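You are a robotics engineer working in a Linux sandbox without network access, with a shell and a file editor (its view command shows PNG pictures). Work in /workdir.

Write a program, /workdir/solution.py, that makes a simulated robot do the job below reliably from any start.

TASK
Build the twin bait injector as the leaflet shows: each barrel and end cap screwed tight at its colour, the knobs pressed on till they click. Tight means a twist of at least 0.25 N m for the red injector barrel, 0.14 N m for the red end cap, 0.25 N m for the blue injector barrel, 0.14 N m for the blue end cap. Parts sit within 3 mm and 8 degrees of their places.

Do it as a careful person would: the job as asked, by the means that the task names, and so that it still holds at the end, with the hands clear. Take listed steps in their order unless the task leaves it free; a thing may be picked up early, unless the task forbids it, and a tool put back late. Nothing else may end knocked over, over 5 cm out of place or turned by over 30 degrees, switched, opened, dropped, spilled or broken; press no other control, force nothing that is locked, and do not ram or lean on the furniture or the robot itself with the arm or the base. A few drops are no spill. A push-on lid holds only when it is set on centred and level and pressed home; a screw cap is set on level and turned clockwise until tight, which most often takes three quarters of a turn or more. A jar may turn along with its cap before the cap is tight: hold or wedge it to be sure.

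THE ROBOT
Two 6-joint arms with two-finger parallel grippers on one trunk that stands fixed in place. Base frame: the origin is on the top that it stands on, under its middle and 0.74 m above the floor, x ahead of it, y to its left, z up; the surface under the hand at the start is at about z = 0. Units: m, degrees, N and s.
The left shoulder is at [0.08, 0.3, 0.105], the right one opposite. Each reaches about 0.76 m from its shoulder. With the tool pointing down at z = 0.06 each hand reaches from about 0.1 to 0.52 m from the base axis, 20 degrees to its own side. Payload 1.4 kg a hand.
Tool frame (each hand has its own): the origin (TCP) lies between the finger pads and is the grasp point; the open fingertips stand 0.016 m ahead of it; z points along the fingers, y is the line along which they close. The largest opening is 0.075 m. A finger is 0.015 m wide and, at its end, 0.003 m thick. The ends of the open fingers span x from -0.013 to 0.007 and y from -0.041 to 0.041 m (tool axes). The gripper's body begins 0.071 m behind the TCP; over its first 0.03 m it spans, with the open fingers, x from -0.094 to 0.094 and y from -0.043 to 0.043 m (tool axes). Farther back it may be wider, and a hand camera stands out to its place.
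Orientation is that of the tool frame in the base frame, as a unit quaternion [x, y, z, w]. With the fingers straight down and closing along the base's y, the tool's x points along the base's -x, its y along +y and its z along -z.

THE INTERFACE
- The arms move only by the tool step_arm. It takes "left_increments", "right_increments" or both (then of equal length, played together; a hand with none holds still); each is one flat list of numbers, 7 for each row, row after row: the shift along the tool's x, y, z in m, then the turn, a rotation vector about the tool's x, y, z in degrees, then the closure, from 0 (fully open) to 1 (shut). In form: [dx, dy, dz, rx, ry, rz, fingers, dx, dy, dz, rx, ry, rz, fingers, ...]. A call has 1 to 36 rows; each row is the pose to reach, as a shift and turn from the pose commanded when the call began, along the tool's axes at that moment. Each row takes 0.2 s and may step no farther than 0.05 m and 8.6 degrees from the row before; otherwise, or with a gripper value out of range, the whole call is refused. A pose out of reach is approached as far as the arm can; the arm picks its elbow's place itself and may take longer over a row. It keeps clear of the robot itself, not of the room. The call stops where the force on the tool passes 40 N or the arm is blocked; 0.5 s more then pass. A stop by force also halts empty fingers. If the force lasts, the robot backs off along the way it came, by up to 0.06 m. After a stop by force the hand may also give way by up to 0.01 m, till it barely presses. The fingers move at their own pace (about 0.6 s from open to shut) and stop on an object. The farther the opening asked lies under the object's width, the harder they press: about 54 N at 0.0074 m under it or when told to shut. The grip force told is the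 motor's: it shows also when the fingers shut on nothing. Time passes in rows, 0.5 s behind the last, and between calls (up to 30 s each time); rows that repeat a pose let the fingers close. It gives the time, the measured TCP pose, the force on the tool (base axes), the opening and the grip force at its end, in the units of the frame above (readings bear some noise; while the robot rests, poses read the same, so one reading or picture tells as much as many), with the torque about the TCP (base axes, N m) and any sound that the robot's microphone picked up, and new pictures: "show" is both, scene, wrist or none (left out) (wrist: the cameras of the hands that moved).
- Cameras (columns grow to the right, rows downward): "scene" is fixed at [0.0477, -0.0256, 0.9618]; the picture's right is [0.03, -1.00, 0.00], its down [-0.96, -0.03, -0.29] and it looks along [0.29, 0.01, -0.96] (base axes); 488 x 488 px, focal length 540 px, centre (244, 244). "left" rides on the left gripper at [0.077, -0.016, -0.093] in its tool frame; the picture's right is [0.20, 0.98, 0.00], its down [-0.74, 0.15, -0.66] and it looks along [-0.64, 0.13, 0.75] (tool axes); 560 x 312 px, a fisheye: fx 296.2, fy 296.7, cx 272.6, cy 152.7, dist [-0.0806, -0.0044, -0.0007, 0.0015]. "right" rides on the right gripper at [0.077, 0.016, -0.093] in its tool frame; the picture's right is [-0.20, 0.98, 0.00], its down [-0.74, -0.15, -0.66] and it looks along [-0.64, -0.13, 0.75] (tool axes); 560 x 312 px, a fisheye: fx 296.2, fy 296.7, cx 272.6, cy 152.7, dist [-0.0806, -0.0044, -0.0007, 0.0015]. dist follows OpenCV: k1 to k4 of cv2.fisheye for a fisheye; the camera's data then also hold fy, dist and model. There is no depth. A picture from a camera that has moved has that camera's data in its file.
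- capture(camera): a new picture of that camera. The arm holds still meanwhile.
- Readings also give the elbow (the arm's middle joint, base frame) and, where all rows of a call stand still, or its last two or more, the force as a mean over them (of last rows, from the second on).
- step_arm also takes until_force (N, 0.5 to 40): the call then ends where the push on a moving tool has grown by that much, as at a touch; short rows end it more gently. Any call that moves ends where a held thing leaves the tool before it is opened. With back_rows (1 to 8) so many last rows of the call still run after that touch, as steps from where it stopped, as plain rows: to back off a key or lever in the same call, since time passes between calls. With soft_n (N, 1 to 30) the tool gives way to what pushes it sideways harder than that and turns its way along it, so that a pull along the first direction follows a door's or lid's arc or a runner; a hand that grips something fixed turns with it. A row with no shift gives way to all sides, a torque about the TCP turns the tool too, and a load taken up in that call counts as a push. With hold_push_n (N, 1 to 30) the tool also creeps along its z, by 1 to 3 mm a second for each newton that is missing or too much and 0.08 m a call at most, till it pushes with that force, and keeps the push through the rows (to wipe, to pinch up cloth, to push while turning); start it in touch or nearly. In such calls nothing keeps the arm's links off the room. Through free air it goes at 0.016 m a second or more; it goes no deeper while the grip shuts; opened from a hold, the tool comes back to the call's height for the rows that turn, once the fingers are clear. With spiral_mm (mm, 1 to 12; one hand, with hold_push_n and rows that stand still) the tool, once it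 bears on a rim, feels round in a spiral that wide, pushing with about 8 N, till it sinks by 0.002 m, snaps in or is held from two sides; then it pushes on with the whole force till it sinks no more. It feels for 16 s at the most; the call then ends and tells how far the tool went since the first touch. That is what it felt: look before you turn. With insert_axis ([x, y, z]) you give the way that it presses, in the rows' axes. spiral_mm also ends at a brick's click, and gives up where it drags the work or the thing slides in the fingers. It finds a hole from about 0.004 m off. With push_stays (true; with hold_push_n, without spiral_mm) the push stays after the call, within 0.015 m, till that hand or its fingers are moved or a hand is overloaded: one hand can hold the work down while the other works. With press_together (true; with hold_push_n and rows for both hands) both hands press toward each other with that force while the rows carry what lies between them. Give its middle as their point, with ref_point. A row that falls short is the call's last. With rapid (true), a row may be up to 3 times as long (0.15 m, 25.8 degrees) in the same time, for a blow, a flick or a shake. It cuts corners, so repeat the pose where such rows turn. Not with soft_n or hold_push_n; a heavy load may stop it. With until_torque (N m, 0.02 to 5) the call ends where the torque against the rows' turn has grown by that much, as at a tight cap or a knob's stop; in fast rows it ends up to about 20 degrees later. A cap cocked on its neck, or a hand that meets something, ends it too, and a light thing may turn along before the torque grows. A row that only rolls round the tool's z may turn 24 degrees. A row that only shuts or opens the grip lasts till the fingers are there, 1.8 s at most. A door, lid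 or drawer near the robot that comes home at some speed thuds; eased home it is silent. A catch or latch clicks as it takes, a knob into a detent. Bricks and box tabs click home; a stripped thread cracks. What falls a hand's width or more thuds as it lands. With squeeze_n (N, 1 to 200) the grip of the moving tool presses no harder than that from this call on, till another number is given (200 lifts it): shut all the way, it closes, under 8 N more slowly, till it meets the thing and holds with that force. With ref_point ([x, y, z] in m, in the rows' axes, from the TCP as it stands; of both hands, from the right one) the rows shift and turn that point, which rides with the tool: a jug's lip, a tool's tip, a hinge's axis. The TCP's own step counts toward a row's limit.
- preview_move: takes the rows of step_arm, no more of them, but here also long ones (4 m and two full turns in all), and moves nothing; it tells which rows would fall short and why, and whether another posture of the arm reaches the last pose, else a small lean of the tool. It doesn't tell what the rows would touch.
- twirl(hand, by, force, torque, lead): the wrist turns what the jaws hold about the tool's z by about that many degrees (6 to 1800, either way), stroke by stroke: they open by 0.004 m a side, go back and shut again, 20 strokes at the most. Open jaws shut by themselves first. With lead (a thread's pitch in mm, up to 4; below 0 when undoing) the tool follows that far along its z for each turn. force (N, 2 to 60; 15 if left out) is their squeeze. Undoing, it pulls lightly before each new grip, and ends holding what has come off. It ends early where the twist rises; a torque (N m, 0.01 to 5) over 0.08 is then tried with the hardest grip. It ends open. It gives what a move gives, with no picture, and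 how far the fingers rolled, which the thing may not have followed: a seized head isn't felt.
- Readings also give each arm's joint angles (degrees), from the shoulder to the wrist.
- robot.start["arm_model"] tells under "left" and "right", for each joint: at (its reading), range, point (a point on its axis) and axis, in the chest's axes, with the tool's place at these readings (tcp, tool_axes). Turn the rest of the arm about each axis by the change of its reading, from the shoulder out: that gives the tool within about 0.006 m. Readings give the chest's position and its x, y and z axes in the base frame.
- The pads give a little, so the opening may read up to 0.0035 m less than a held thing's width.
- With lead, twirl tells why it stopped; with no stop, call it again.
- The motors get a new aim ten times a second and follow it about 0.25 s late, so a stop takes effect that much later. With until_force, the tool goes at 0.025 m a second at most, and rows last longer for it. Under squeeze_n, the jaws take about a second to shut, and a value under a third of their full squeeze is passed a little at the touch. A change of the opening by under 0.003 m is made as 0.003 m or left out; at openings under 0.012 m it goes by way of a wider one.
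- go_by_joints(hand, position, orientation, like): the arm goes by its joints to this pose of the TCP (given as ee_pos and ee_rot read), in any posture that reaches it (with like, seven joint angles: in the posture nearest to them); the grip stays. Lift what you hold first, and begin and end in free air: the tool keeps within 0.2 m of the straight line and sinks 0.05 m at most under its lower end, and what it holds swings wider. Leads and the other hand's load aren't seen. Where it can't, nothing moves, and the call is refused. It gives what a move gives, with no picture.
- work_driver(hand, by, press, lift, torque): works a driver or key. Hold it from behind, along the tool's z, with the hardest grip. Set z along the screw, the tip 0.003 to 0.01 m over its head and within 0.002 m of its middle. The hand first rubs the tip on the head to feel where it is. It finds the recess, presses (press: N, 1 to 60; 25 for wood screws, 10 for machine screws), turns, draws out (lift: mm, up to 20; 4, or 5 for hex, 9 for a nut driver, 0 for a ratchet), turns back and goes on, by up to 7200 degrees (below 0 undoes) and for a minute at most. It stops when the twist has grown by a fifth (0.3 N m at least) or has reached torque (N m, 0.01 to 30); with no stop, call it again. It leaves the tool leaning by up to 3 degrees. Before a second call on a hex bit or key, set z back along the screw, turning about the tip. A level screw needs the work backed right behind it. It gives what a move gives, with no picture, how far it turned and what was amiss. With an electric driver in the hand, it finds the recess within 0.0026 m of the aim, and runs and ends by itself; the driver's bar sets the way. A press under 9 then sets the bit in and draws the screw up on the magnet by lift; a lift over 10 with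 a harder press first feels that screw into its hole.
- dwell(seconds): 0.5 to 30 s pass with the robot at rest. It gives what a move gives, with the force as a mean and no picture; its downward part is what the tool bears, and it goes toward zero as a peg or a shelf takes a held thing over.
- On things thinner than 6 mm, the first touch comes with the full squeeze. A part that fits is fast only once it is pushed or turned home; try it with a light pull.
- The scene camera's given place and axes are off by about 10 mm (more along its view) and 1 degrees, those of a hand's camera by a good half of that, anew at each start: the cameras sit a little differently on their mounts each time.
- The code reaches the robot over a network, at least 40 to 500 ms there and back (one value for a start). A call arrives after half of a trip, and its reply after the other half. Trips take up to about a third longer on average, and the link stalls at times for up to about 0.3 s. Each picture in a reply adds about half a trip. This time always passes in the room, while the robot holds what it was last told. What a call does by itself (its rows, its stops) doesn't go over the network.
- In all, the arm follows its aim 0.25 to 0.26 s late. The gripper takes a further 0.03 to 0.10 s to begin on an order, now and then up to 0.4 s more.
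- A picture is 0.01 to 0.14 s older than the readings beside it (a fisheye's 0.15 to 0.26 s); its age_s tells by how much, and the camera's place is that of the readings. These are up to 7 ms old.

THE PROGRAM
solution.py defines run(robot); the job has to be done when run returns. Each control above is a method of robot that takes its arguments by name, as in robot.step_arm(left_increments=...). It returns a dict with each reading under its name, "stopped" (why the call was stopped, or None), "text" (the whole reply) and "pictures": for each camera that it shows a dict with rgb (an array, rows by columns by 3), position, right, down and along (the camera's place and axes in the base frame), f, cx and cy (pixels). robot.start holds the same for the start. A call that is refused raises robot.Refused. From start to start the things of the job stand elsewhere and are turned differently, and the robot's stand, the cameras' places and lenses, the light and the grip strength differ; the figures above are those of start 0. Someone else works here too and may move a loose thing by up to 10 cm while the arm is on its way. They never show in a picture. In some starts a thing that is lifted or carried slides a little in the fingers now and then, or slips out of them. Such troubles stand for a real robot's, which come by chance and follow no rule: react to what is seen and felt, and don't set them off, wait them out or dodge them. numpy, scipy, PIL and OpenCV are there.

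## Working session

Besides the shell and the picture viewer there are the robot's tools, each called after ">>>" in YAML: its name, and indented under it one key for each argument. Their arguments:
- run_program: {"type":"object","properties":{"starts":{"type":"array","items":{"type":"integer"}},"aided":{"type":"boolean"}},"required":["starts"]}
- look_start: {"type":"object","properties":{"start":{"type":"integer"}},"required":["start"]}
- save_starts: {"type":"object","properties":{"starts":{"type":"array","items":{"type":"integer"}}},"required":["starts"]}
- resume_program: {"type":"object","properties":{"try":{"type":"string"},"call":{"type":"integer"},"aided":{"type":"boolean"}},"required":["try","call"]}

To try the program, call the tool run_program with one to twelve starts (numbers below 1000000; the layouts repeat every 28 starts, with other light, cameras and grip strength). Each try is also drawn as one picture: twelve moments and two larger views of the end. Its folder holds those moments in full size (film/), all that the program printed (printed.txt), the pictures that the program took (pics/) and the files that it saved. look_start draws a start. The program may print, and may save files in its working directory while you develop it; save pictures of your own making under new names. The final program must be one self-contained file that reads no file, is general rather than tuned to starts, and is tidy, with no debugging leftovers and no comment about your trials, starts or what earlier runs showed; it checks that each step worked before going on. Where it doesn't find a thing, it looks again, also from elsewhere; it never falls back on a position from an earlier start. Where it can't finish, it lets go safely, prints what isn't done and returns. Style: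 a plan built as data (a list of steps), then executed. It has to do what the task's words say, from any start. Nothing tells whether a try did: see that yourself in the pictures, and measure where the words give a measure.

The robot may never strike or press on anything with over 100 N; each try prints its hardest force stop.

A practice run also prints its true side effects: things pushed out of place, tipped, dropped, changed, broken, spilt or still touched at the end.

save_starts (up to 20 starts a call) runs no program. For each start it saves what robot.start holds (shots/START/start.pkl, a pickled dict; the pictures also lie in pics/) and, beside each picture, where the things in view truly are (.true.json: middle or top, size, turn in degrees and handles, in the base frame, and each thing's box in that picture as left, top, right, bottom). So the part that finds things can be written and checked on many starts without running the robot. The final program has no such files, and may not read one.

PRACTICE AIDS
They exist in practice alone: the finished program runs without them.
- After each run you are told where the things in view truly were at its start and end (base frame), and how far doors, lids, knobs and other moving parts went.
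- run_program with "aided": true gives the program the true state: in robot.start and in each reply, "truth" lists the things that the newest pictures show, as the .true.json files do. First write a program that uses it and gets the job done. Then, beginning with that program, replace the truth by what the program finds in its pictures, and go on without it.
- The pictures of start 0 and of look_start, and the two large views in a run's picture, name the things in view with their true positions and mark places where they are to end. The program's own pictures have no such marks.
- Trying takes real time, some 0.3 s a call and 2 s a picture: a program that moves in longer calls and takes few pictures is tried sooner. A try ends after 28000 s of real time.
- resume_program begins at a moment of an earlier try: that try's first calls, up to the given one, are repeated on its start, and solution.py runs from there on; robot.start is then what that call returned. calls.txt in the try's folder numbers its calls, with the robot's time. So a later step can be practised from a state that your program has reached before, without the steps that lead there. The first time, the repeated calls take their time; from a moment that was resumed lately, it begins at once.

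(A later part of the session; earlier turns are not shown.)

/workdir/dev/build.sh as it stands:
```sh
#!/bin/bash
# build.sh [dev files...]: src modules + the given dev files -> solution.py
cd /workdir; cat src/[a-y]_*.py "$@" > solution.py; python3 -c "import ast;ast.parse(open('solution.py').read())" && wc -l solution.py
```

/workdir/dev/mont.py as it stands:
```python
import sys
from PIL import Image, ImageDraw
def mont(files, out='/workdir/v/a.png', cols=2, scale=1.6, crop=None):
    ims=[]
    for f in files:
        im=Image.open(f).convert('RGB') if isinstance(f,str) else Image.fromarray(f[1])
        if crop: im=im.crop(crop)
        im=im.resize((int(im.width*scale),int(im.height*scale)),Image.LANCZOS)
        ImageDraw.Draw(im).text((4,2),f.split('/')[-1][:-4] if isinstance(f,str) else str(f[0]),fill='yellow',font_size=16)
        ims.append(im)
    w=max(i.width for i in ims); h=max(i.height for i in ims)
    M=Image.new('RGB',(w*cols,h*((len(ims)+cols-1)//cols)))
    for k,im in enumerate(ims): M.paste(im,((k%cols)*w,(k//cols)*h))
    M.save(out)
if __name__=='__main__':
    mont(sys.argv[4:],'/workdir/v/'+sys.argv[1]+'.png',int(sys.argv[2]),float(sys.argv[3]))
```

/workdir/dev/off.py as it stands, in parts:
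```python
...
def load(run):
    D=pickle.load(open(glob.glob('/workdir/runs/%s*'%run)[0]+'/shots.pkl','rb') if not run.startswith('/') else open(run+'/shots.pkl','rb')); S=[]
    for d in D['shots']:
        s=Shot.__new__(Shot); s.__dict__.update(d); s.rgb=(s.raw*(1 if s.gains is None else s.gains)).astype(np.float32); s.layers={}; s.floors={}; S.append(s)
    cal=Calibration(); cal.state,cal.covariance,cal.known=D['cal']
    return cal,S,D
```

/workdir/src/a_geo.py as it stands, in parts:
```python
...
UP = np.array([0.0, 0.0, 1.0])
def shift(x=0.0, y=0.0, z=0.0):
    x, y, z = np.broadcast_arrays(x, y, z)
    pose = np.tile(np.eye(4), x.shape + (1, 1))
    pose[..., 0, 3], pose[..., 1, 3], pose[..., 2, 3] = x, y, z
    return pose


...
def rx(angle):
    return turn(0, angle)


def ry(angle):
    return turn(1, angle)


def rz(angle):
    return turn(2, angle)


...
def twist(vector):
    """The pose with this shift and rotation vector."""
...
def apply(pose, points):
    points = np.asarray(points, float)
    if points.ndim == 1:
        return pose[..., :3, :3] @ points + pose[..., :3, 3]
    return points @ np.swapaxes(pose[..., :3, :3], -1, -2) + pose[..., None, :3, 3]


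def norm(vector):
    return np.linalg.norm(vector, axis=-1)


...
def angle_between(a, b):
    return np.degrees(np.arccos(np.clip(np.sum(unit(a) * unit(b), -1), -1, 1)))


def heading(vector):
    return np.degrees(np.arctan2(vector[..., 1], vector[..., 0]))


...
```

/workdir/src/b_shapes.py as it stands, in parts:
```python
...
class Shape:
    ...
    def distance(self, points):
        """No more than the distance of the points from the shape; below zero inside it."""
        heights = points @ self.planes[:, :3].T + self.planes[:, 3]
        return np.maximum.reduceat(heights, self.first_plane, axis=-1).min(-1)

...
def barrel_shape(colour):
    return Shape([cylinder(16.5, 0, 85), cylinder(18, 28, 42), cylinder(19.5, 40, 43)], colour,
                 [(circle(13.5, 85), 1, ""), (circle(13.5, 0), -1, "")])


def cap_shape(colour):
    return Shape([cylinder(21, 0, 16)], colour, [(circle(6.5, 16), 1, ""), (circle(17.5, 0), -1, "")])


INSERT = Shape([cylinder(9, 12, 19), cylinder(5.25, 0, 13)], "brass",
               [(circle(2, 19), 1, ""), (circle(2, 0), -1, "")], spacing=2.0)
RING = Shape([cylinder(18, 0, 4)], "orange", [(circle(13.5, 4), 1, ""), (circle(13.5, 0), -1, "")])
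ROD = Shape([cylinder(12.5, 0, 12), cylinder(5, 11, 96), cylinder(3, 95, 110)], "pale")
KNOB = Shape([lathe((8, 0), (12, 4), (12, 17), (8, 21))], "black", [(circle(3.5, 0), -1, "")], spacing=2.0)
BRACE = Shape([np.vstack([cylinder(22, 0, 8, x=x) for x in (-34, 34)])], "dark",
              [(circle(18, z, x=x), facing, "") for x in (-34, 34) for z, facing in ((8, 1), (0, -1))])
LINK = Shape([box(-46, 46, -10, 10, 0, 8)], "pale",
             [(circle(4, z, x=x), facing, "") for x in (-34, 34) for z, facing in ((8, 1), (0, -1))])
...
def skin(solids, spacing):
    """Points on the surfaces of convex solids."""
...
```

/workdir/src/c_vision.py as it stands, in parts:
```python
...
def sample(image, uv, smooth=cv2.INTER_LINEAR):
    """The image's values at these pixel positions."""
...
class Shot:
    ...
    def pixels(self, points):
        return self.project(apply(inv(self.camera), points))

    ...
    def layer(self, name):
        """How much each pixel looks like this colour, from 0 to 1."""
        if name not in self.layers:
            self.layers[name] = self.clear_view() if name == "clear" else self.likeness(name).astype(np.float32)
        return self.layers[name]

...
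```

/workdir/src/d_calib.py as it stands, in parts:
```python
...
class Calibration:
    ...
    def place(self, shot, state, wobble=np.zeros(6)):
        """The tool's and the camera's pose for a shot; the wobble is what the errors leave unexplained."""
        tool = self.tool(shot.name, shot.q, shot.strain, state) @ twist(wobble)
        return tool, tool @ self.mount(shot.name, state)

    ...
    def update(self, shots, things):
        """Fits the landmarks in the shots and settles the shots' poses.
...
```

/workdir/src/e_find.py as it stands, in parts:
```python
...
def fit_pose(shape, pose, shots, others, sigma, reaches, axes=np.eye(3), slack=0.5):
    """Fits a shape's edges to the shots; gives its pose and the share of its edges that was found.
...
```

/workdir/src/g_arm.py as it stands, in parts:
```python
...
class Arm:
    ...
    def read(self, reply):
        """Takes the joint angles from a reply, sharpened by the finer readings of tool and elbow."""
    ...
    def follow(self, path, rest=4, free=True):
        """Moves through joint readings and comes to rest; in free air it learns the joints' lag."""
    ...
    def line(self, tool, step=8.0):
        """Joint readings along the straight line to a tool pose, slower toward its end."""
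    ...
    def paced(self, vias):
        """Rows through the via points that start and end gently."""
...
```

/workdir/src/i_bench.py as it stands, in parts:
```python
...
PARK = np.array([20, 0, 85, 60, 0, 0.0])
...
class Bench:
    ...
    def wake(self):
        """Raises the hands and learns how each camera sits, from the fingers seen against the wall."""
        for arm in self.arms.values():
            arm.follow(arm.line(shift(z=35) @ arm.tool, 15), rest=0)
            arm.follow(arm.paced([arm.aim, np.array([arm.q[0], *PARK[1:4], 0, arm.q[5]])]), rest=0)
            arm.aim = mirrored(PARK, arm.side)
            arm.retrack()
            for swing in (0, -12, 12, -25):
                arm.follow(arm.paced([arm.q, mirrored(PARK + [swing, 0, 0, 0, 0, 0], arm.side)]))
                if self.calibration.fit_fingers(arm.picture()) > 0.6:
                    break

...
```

```bash
cd /workdir; python3 - <<'E'
p='/workdir/src/i_bench.py'; s=open(p).read()
s=s.replace('''            arm.follow(arm.line(shift(z=35) @ arm.tool, 15), rest=0)
            arm.follow(arm.paced([arm.aim, np.array([arm.q[0], *PARK[1:4], 0, arm.q[5]])]), rest=0)
''','''            arm.follow(arm.paced([arm.q, arm.q - [0, 10, 0, 0, 0, 0], np.array([arm.q[0], *PARK[1:]])]), rest=0)
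''')
open(p,'w').write(s)
E
dev/build.sh dev/rec.py dev/e8.py
cat > dev/crops.py <<'E'
exec(open('/workdir/dev/off.py').read())
def crop(s,c,size,W=300):
    d=norm(c-s.camera[:3,3]); u,v=s.pixels(c).astype(int); h=int(size*.62*296/d+8)
    im=np.pad(np.clip(s.rgb,0,255).astype(np.uint8),((200,200),(200,200),(0,0)))[v+200-h:v+200+h,u+200-h:u+200+h]
    return cv2.resize(im,(W,W),interpolation=cv2.INTER_CUBIC)
if __name__=='__main__':
    out=[]
    for name in sys.argv[2:]:
      for run in sys.argv[1].split(','):
        cal,S,D=load(run); T=D['extra']
        for s in S:
            if isinstance(s.tag,int) and name in T[s.tag]['name']:
                t=T[s.tag]; out.append(('%d t%d'%(s.n,t['tilt']),crop(s,np.array(t['centre'])*1000,max(t['size'])*1000+8,260)))
    mont(out,cols=6,scale=1)
E
python3 dev/crops.py 013_start13 'injector barrel' cap rod ring brace link
```

```text
1180 solution.py
```

View /workdir/v/a.png

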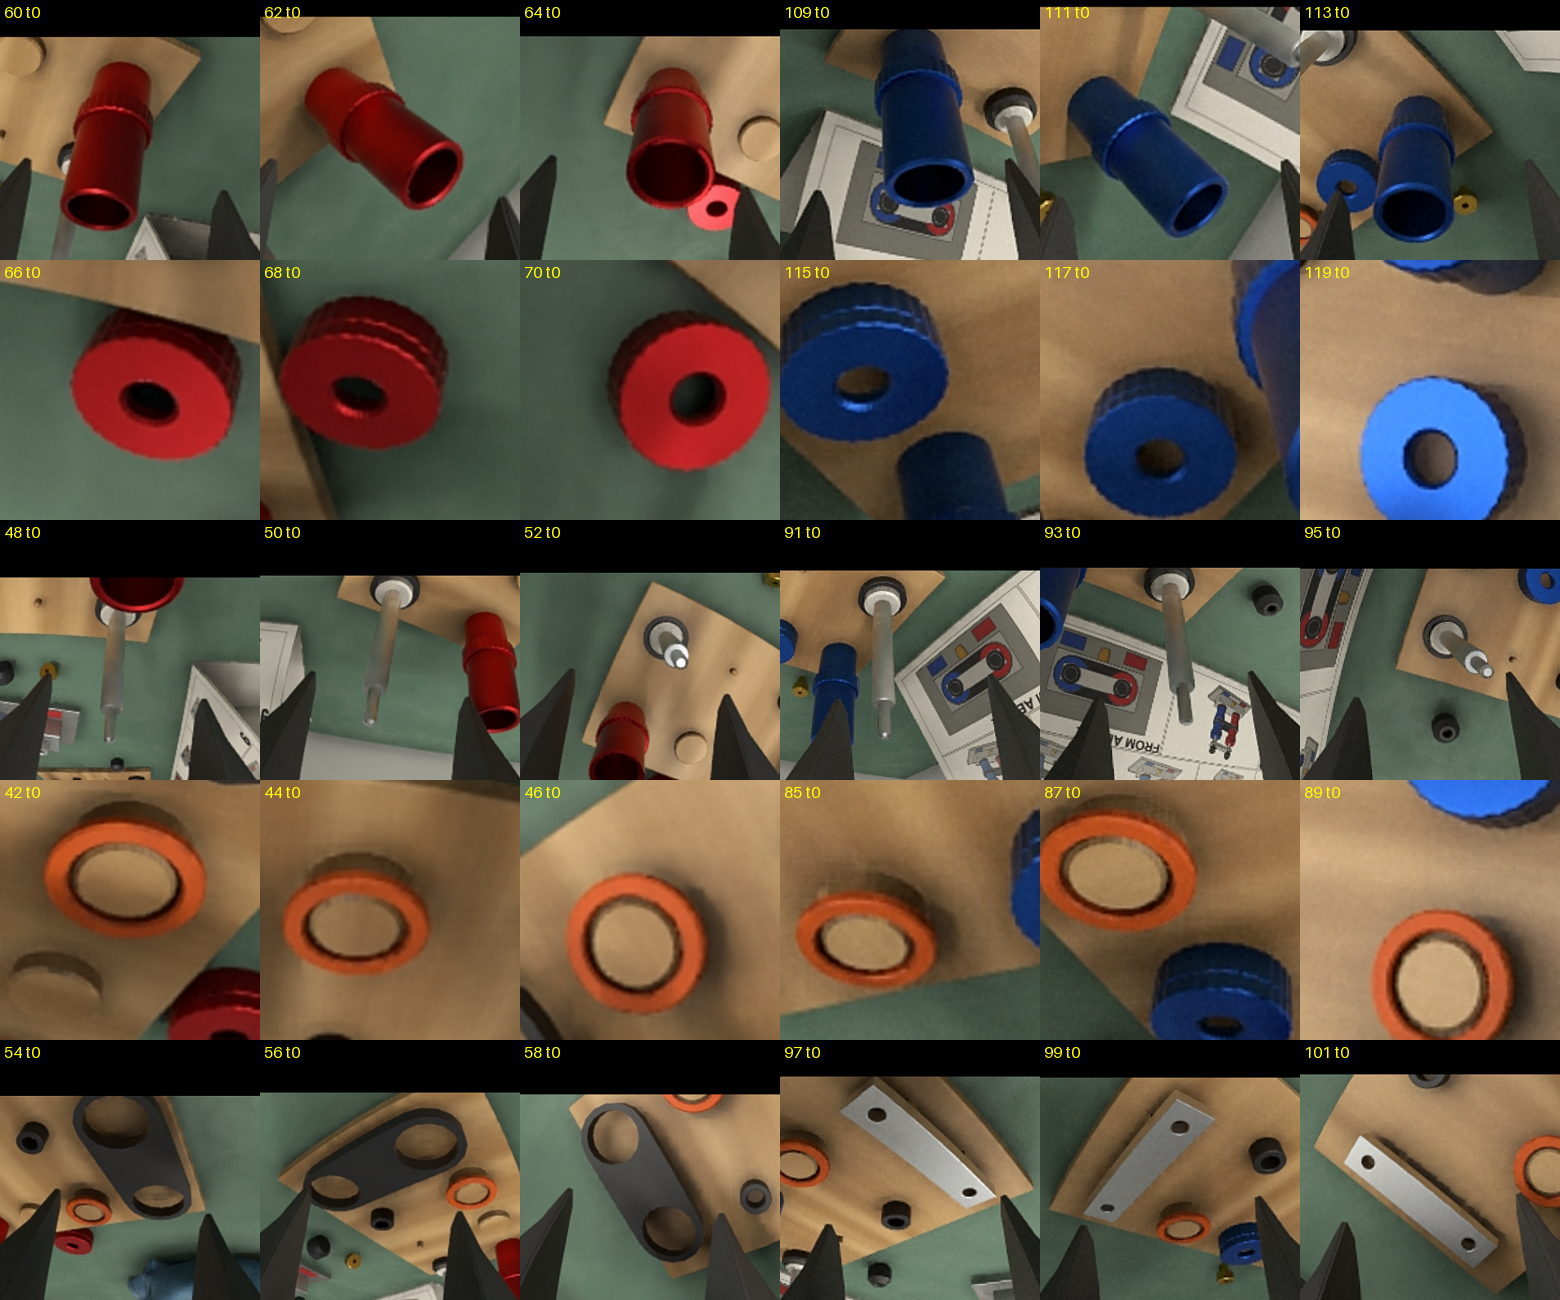

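>>> run_program:
  starts: [0,3,24]
  aided: true

```text
start 0: the program ran to its end; ended at 336 s after 124 calls; force stops 0; side effects: none; picture: runs/014_start0/film.png
truly, at the start (base frame, m): blending block middle [0.305, 0.053, 0.024], turned -131.0 degrees; nozzle insert middle [0.479, 0.18, 0.01], turned 84.0 degrees; seal ring middle [0.325, 0.31, 0.023], turned -92.0 degrees; plunger rod middle [0.444, 0.229, 0.067], turned -92.0 degrees; barrel brace middle [0.266, 0.274, 0.024], turned -92.0 degrees; nozzle insert middle [0.373, -0.343, 0.01], turned -113.0 degrees; seal ring middle [0.321, -0.278, 0.023], turned -90.0 degrees; plunger rod middle [0.444, -0.202, 0.067], turned -90.0 degrees; link bar middle [0.264, -0.24, 0.024], turned -90.0 degrees; red injector barrel middle [0.562, 0.199, 0.019], turned -35.0 degrees; red end cap middle [0.373, 0.24, 0.02], turned -90.0 degrees; push knob middle [0.405, 0.179, 0.012], turned 174.0 degrees; blue injector barrel middle [0.444, -0.278, 0.055], turned -90.0 degrees; blue end cap middle [0.382, -0.278, 0.02], turned -90.0 degrees; push knob middle [0.31, -0.14, 0.011], turned -26.0 degrees; injector parts board middle [0.358, 0.271, 0.012], turned -92.0 degrees
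truly, at the end (base frame, m): blending block middle [0.305, 0.053, 0.024], turned -131.0 degrees; nozzle insert middle [0.479, 0.18, 0.01], turned 84.0 degrees; seal ring middle [0.325, 0.31, 0.023], turned -92.0 degrees; plunger rod middle [0.444, 0.229, 0.067], turned -92.0 degrees; barrel brace middle [0.266, 0.274, 0.024], turned -92.0 degrees; nozzle insert middle [0.373, -0.343, 0.01], turned -113.0 degrees; seal ring middle [0.321, -0.278, 0.023], turned -90.0 degrees; plunger rod middle [0.444, -0.202, 0.067], turned -90.0 degrees; link bar middle [0.264, -0.24, 0.024], turned -90.0 degrees; red injector barrel middle [0.562, 0.199, 0.019], turned -35.0 degrees; red end cap middle [0.373, 0.24, 0.02], turned -90.0 degrees; push knob middle [0.405, 0.179, 0.012], turned 174.0 degrees; blue injector barrel middle [0.444, -0.278, 0.055], turned -90.0 degrees; blue end cap middle [0.382, -0.278, 0.02], turned -90.0 degrees; push knob middle [0.31, -0.14, 0.011], turned -26.0 degrees; injector parts board middle [0.358, 0.271, 0.012], turned -92.0 degrees

start 3: the program ran to its end; ended at 331 s after 125 calls; force stops 0; side effects: none; picture: runs/014_start3/film.png
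truly, at the start (base frame, m): blending block middle [0.407, 0.041, 0.024], turned -171.0 degrees; nozzle insert middle [0.25, 0.194, 0.01], turned -20.0 degrees; seal ring middle [0.267, 0.366, 0.023], turned -118.0 degrees; plunger rod middle [0.341, 0.241, 0.067], turned -118.0 degrees; barrel brace middle [0.199, 0.358, 0.024], turned -118.0 degrees; nozzle insert middle [0.516, -0.22, 0.01], turned 118.0 degrees; seal ring middle [0.321, -0.269, 0.023], turned -77.0 degrees; plunger rod middle [0.424, -0.168, 0.067], turned -77.0 degrees; link bar middle [0.257, -0.244, 0.024], turned -77.0 degrees; red injector barrel middle [0.498, 0.235, 0.019], turned 149.0 degrees; red end cap middle [0.321, 0.337, 0.02], turned -118.0 degrees; push knob middle [0.249, 0.312, 0.023], turned 124.0 degrees; blue injector barrel middle [0.436, -0.328, 0.019], turned -100.0 degrees; blue end cap middle [0.38, -0.256, 0.02], turned -77.0 degrees; push knob middle [0.345, -0.212, 0.023], turned -110.0 degrees; injector parts board middle [0.347, -0.224, 0.012], turned -77.0 degrees
truly, at the end (base frame, m): blending block middle [0.407, 0.041, 0.024], turned -171.0 degrees; nozzle insert middle [0.25, 0.194, 0.01], turned -20.0 degrees; seal ring middle [0.267, 0.366, 0.023], turned -118.0 degrees; plunger rod middle [0.341, 0.241, 0.067], turned -118.0 degrees; barrel brace middle [0.199, 0.358, 0.024], turned -118.0 degrees; nozzle insert middle [0.516, -0.22, 0.01], turned 118.0 degrees; seal ring middle [0.321, -0.269, 0.023], turned -77.0 degrees; plunger rod middle [0.424, -0.168, 0.067], turned -77.0 degrees; link bar middle [0.257, -0.244, 0.024], turned -77.0 degrees; red injector barrel middle [0.498, 0.235, 0.019], turned 149.0 degrees; red end cap middle [0.321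, 0.337, 0.02], turned -118.0 degrees; push knob middle [0.249, 0.312, 0.023], turned 124.0 degrees; blue injector barrel middle [0.436, -0.328, 0.019], turned -100.0 degrees; blue end cap middle [0.38, -0.256, 0.02], turned -77.0 degrees; push knob middle [0.345, -0.212, 0.023], turned -110.0 degrees; blue t-shirt middle [0.354, 0.587, 0.03], its own corners (two of the hem, then the upper outer ends) [[0.388, 0.7, 0.003], [0.296, 0.592, 0.002], [0.311, 0.578, 0.014], [0.429, 0.626, 0.001]], the middle of its top edge [0.325, 0.524, 0.005], 19% lying open

start 24: the program ran to its end; ended at 307 s after 124 calls; force stops 0; side effects: none; picture: runs/014_start24/film.png
truly, at the start (base frame, m): blending block middle [0.288, 0.044, 0.024], turned -152.0 degrees; nozzle insert middle [0.24, 0.371, 0.01], turned -84.0 degrees; seal ring middle [0.274, 0.301, 0.023], turned -90.0 degrees; plunger rod middle [0.397, 0.225, 0.067], turned -90.0 degrees; barrel brace middle [0.217, 0.264, 0.024], turned -90.0 degrees; nozzle insert middle [0.31, -0.145, 0.01], turned 46.0 degrees; seal ring middle [0.236, -0.294, 0.023], turned -86.0 degrees; plunger rod middle [0.354, -0.21, 0.067], turned -86.0 degrees; link bar middle [0.177, -0.259, 0.024], turned -86.0 degrees; red injector barrel middle [0.397, 0.301, 0.055], turned -90.0 degrees; red end cap middle [0.313, 0.367, 0.008], turned 126.0 degrees; push knob middle [0.342, 0.266, 0.023], turned 98.0 degrees; blue injector barrel middle [0.38, -0.304, 0.031], turned -167.0 degrees; blue end cap middle [0.312, -0.34, 0.015], turned -160.0 degrees; push knob middle [0.249, -0.124, 0.012], turned 174.0 degrees; injector parts board middle [0.309, 0.263, 0.012], turned -90.0 degrees
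truly, at the end (base frame, m): blending block middle [0.288, 0.044, 0.024], turned -152.0 degrees; nozzle insert middle [0.24, 0.371, 0.01], turned -84.0 degrees; seal ring middle [0.274, 0.301, 0.023], turned -90.0 degrees; plunger rod middle [0.397, 0.225, 0.067], turned -90.0 degrees; barrel brace middle [0.217, 0.264, 0.024], turned -90.0 degrees; nozzle insert middle [0.31, -0.145, 0.01], turned 46.0 degrees; seal ring middle [0.236, -0.294, 0.023], turned -86.0 degrees; plunger rod middle [0.354, -0.21, 0.067], turned -86.0 degrees; link bar middle [0.177, -0.259, 0.024], turned -86.0 degrees; red injector barrel middle [0.397, 0.301, 0.055], turned -90.0 degrees; red end cap middle [0.313, 0.367, 0.008], turned 126.0 degrees; push knob middle [0.342, 0.266, 0.023], turned 98.0 degrees; blue injector barrel middle [0.38, -0.304, 0.031], turned -167.0 degrees; blue end cap middle [0.312, -0.34, 0.015], turned -160.0 degrees; push knob middle [0.249, -0.124, 0.012], turned 174.0 degrees; blue t-shirt middle [0.304, 0.537, 0.03], its own corners (two of the hem, then the upper outer ends) [[0.338, 0.65, 0.003], [0.246, 0.542, 0.002], [0.261, 0.529, 0.014], [0.379, 0.576, 0.001]], the middle of its top edge [0.275, 0.474, 0.005], 19% lying open
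```

```bash
cd /workdir; cat > src/h_parts.py <<'E'


# ---------------------------------------------------------------- the parts


class Kind:
    """What parts of one sort share: their shape, and how they are best handled."""

    def __init__(self, shape, round=True, symmetric=False):
        self.shape, self.round, self.symmetric = shape, round, symmetric
        self.skin = skin(shape.solids, 4.0)
        self.height = shape.corners[:, 2].max()
        core = (shape.points - 0.9 * shape.outward)[norm(shape.one - shape.two) > 0]
        core = core[np.unique((core / (shape.radius / 3)).round(), axis=0, return_index=True)[1]]
        self.core = core[shape.distance(core) > -2]

    def flipped(self, pose):
        return pose @ shift(z=self.height) @ rx(180)

    def tidy(self, pose):
        """The same pose with a round part's y axis level, and a symmetric part's top up."""
        if self.symmetric and pose[2, 2] < 0:
            pose = self.flipped(pose)
        if self.round:
            pose = shift(*pose[:3, 3]) @ rz(heading(pose[:3, 2])) @ ry(angle_between(pose[:3, 2], UP))
        return pose


KINDS = {
    "insert": Kind(INSERT), "ring": Kind(RING, symmetric=True), "rod": Kind(ROD), "knob": Kind(KNOB),
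    "brace": Kind(BRACE, round=False, symmetric=True), "link": Kind(LINK, round=False, symmetric=True),
    **{f"{colour} barrel": Kind(barrel_shape(colour)) for colour in ("red", "blue")},
    **{f"{colour} cap": Kind(cap_shape(colour)) for colour in ("red", "blue")}}


def shots_of(point, shots, most):
    """The shots that show a point best."""
    showing = [shot for shot in shots if sample(shot.layer("clear"), shot.pixels(point)[None])[0] > 0.5]
    return sorted(showing, key=lambda shot: norm(shot.camera[:3, 3] - point))[:most]


def coverage(kind, poses, shots):
    """How much of the part, at each of the poses, falls on its colour."""
    points = apply(poses, kind.core).astype(np.float32)
    total, weights = 0.0, 0.15 * len(kind.core)
    for shot in shots:
        uv = shot.pixels(points)
        clear = sample(shot.layer("clear"), uv)
        total = total + np.sum(clear * sample(shot.layer(kind.shape.colour), uv), -1)
        weights = weights + clear.sum(-1)
    return total / weights


def guess_poses(kind, place, shots):
    """Poses near a place in which the part covers its colour best, the likeliest first."""
    random, centre, size = np.random.default_rng(0), kind.shape.centre, kind.shape.radius
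    if kind.round:
        turns = [ry(0), ry(180), ry(0), ry(180)] + [rz(yaw) @ ry(90) for yaw in range(0, 360, 30)]
    else:
        turns = [rz(yaw) @ rx(roll) for yaw in range(0, 180, 20) for roll in (0, 90)]
    poses = np.array(turns)
    lowest = apply(poses, kind.shape.corners - centre)[..., 2].min(-1)
    poses[:, :2, 3], poses[:, 2, 3] = place[:2], 6 - lowest
    for scale in np.geomspace(1, 0.08, 14):
        steps = random.normal(size=(len(poses), 9, 6)) * scale * [*[3 + size / 5] * 3, 12, 12, 12]
        steps[:, 0] = 0
        steps[:, 1:4, 3:] = 0
        tries = poses[:, None] @ twist(steps)
        scores = coverage(kind, tries @ shift(*-centre), shots)
        scores -= 0.03 * np.maximum(-apply(tries, kind.core - centre)[..., 2].min(-1), 0)
        poses, best = tries[np.arange(len(tries)), scores.argmax(1)], scores.max(1)
    return [(best[k], poses[k] @ shift(*-centre)) for k in np.argsort(-best)]


def identify(kind, place, shots, others):
    """The pose of a part near a place, and how well it fits the shots."""
    guesses = guess_poses(kind, place, shots)
    starts, axis = [], 2 if kind.round else 0
    for score, pose in guesses:
        if score > guesses[0][0] - 0.06 and all(abs(pose[:3, axis] @ other[:3, axis]) < 0.9 for other in starts):
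            starts.append(pose)
    starts = starts[:3] + ([] if kind.symmetric else [kind.flipped(pose) for pose in starts[:3]])
    fits = [fit_pose(kind.shape, pose, shots, others, (3, 3, 3, 10, 10, 10), (5, 4, 3, 2, 1.5)) for pose in starts]
    scores = [share + coverage(kind, pose, shots) for pose, share in fits]
    return kind.tidy(fits[np.argmax(scores)][0]), max(scores) / 2
E
cat > dev/prof.py <<'E'
exec(open('/workdir/dev/off.py').read())
def kind_of(n):
    for k in KINDS:
        if all(w in n.split() for w in k.split()) and not ('brace' in n and k!='brace'): return k
def observations(runs=('013_start13','014_start0','014_start3','014_start24'),only=None):
    O=[]
    for run in runs:
        cal,S,D=load(run); T=D['extra']
        sv=[s for s in S if s.tag=='survey']
        for s in S:
            if s.camera is not None and not hasattr(s,'done'): s.shares=cal.update([s],[]) 
        for i,t in enumerate(T):
            k=kind_of(t['name'])
            if only and not any(o in k for o in only): continue
            sh=[s for s in S if s.tag==i]; c=np.array(t['centre'])*1000; t0=time.time()
            pose,sc=identify(KINDS[k],c,sh,[])
            print('%-12s %-11s sc %.2f'%(run,k,sc),apply(pose,KINDS[k].shape.centre)-c,'tilt %.0f/%d'%(angle_between(pose[:3,2],UP),t['tilt']),'head %.0f/%d'%(heading(pose[:3,2]),t['yaw']),'%.1fs'%(time.time()-t0))
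            O.append((k,pose,sh,t,run))
    return O
if __name__=='__main__':
    O=observations()
    for o in O:
        for s in o[2]: s.layers={}; s.shares=None
    pickle.dump(O,open('/tmp/O.pkl','wb'))
E
python3 dev/prof.py | sort -k2,3 | cut -c5-
```

```text
start0   blue barrel sc 0.42 [  6.57 -23.   -18.73] tilt 123/0 head -79/-90 0.1s
start3   blue barrel sc 0.63 [12.48 -4.28 -0.65] tilt 93/94 head 172/-100 0.1s
start0   blue cap    sc 0.50 [-1.86  4.49 -3.88] tilt 24/0 head -14/-90 0.2s
start3   blue cap    sc 0.47 [15.99 -4.3  -1.61] tilt 27/0 head -14/-77 0.1s
start0   brace       sc 0.38 [ 21.41 -37.04   9.42] tilt 69/0 head -166/-92 0.1s
start3   brace       sc 0.38 [-21.72  -4.06   5.52] tilt 74/0 head 97/-118 0.1s
start0   insert      sc 0.36 [ 0.82  0.81 -0.05] tilt 31/0 head 77/-113 0.2s
start0   insert      sc 0.49 [-6.5   5.81  1.68] tilt 35/0 head 26/84 0.2s
start3   insert      sc 0.53 [12.71 -3.5  -1.25] tilt 165/180 head -104/118 0.1s
start3   insert      sc 0.56 [13.45 -1.89 -2.37] tilt 178/180 head 30/-20 0.1s
start0   knob        sc 0.60 [-3.83  6.64 -0.17] tilt 77/81 head 110/174 0.2s
start0   knob        sc 0.81 [-1.03  3.64 -0.23] tilt 1/0 head 73/-26 0.2s
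start3   knob        sc 0.46 [ 9.6  -2.62 -0.03] tilt 112/0 head -37/124 0.2s
start3   knob        sc 0.48 [12.29 -3.12 -0.51] tilt 92/0 head -82/-110 0.2s
start0   link        sc 0.49 [ 3.89 30.1   2.57] tilt 75/0 head -179/-90 0.1s
start3   link        sc 0.57 [ 8.55 15.39  5.31] tilt 83/0 head 13/-77 0.1s
start0   red barrel  sc 0.62 [-3.16  9.48 -0.97] tilt 94/94 head 46/-35 0.1s
start3   red barrel  sc 0.68 [12.47 -1.78  0.01] tilt 94/94 head -124/149 0.1s
start0   red cap     sc 0.70 [-5.56  5.78 -0.13] tilt 2/0 head -21/-90 0.2s
start3   red cap     sc 0.75 [12.1  -1.4  -0.07] tilt 1/0 head 61/-118 0.1s
start0   ring        sc 0.74 [-6.36  5.56 -0.3 ] tilt 1/0 head 58/-92 0.1s
start0   ring        sc 0.79 [0.96 3.57 0.01] tilt 1/0 head 50/-90 0.1s
start3   ring        sc 0.76 [11.88 -3.15 -0.42] tilt 1/0 head -7/-77 0.1s
start3   ring        sc 0.80 [11.93 -2.16 -0.53] tilt 1/0 head 90/-118 0.1s
start0   rod         sc 0.43 [ 31.72 -24.91  39.53] tilt 169/0 head 8/-92 0.1s
start0   rod         sc 0.56 [72.14 29.58 20.92] tilt 144/0 head 110/-90 0.1s
start3   rod         sc 0.49 [ 10.24 -62.63 -25.18] tilt 126/0 head 162/-118 0.1s
start3   rod         sc 0.51 [-7.47 32.51 31.45] tilt 173/0 head 113/-77 0.1s
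start13  blue barrel sc 0.40 [-49.69  -7.84 -21.65] tilt 81/0 head -6/-90 0.3s
start24  blue barrel sc 0.60 [-5.62 -3.15 -0.03] tilt 84/96 head 46/-167 0.1s
start13  blue cap    sc 0.46 [-17.8   -6.65   0.39] tilt 87/0 head -164/-90 0.2s
start24  blue cap    sc 0.53 [-5.68 -2.25 -1.15] tilt 23/22 head -68/-160 0.2s
start13  brace       sc 0.42 [-20.45   4.93 -21.48] tilt 18/0 head 1/-104 0.1s
start24  brace       sc 0.44 [ -2.93 -41.87   9.95] tilt 18/0 head 46/-90 0.1s
start13  insert      sc 0.55 [-18.27  -7.98  -0.92] tilt 9/0 head 65/-115 0.2s
start13  insert      sc 0.62 [-11.1   -4.4   -0.42] tilt 67/67 head 99/-180 0.2s
start24  insert      sc 0.50 [-2.9   0.33  0.87] tilt 10/0 head 1/-84 0.2s
start24  insert      sc 0.59 [-3.96 -3.52 -0.31] tilt 7/0 head 133/46 0.2s
start13  knob        sc 0.64 [-15.69  -5.67  -0.69] tilt 91/180 head -115/-4 0.2s
start13  knob        sc 0.74 [-11.26  -2.84  -0.58] tilt 90/90 head 77/-12 0.3s
start24  knob        sc 0.45 [-2.96 -0.55 -0.06] tilt 152/0 head 171/98 0.2s
start24  knob        sc 0.73 [-5.   -2.29 -0.23] tilt 89/90 head -97/174 0.2s
start13  link        sc 0.60 [-16.61  -3.58   3.04] tilt 89/0 head -1/-90 0.1s
start24  link        sc 0.51 [ -2.12 -10.98   2.74] tilt 79/0 head -177/-86 0.1s
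start13  red barrel  sc 0.71 [-8.62 -5.73 -1.14] tilt 0/0 head 164/-104 0.2s
start24  red barrel  sc 0.67 [-2.56 -0.89 -1.24] tilt 0/0 head 140/-90 0.1s
start13  red cap     sc 0.73 [-7.7  -4.21 -0.68] tilt 1/0 head 148/-79 0.1s
start24  red cap     sc 0.73 [-2.56  0.06 -0.24] tilt 1/0 head 84/126 0.1s
start13  ring        sc 0.76 [-17.25  -5.79  -0.59] tilt 1/0 head 161/-90 0.1s
start13  ring        sc 0.78 [-9.29 -3.49 -0.49] tilt 1/0 head -155/-104 0.1s
start24  ring        sc 0.77 [-3.45  0.19 -0.53] tilt 1/0 head 121/-90 0.1s
start24  ring        sc 0.78 [-5.94 -2.43 -0.36] tilt 2/0 head 13/-86 0.1s
start13  rod         sc 0.40 [47.71  3.58 -3.91] tilt 166/0 head 44/-104 0.2s
start13  rod         sc 0.57 [48.12 66.53 13.79] tilt 168/0 head 110/-90 0.1s
start24  rod         sc 0.54 [63.56 69.39 20.85] tilt 162/0 head 89/-86 0.1s
start24  rod         sc 0.56 [ 66.59 -58.23 -28.46] tilt 101/0 head 117/-90 0.2s
```

```bash
cd /workdir; cat > /tmp/a.py <<'E'
exec(open('/workdir/dev/crops.py').read().split('if __name')[0])
O=pickle.load(open('/tmp/O.pkl','rb')); out=[]
for k,pose,sh,t,run in sorted(O,key=lambda o:o[0]):
    if k in ('insert','knob') and (t['tilt']>0 or run[-2:]=='24'):
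        for s in sh: out.append(('%s t%d'%(run[9:],t['tilt']),crop(s,apply(pose,KINDS[k].shape.centre),24,260)))
mont(out,cols=6,scale=1)
E
python3 /tmp/a.py
```

```text
(no output)
```

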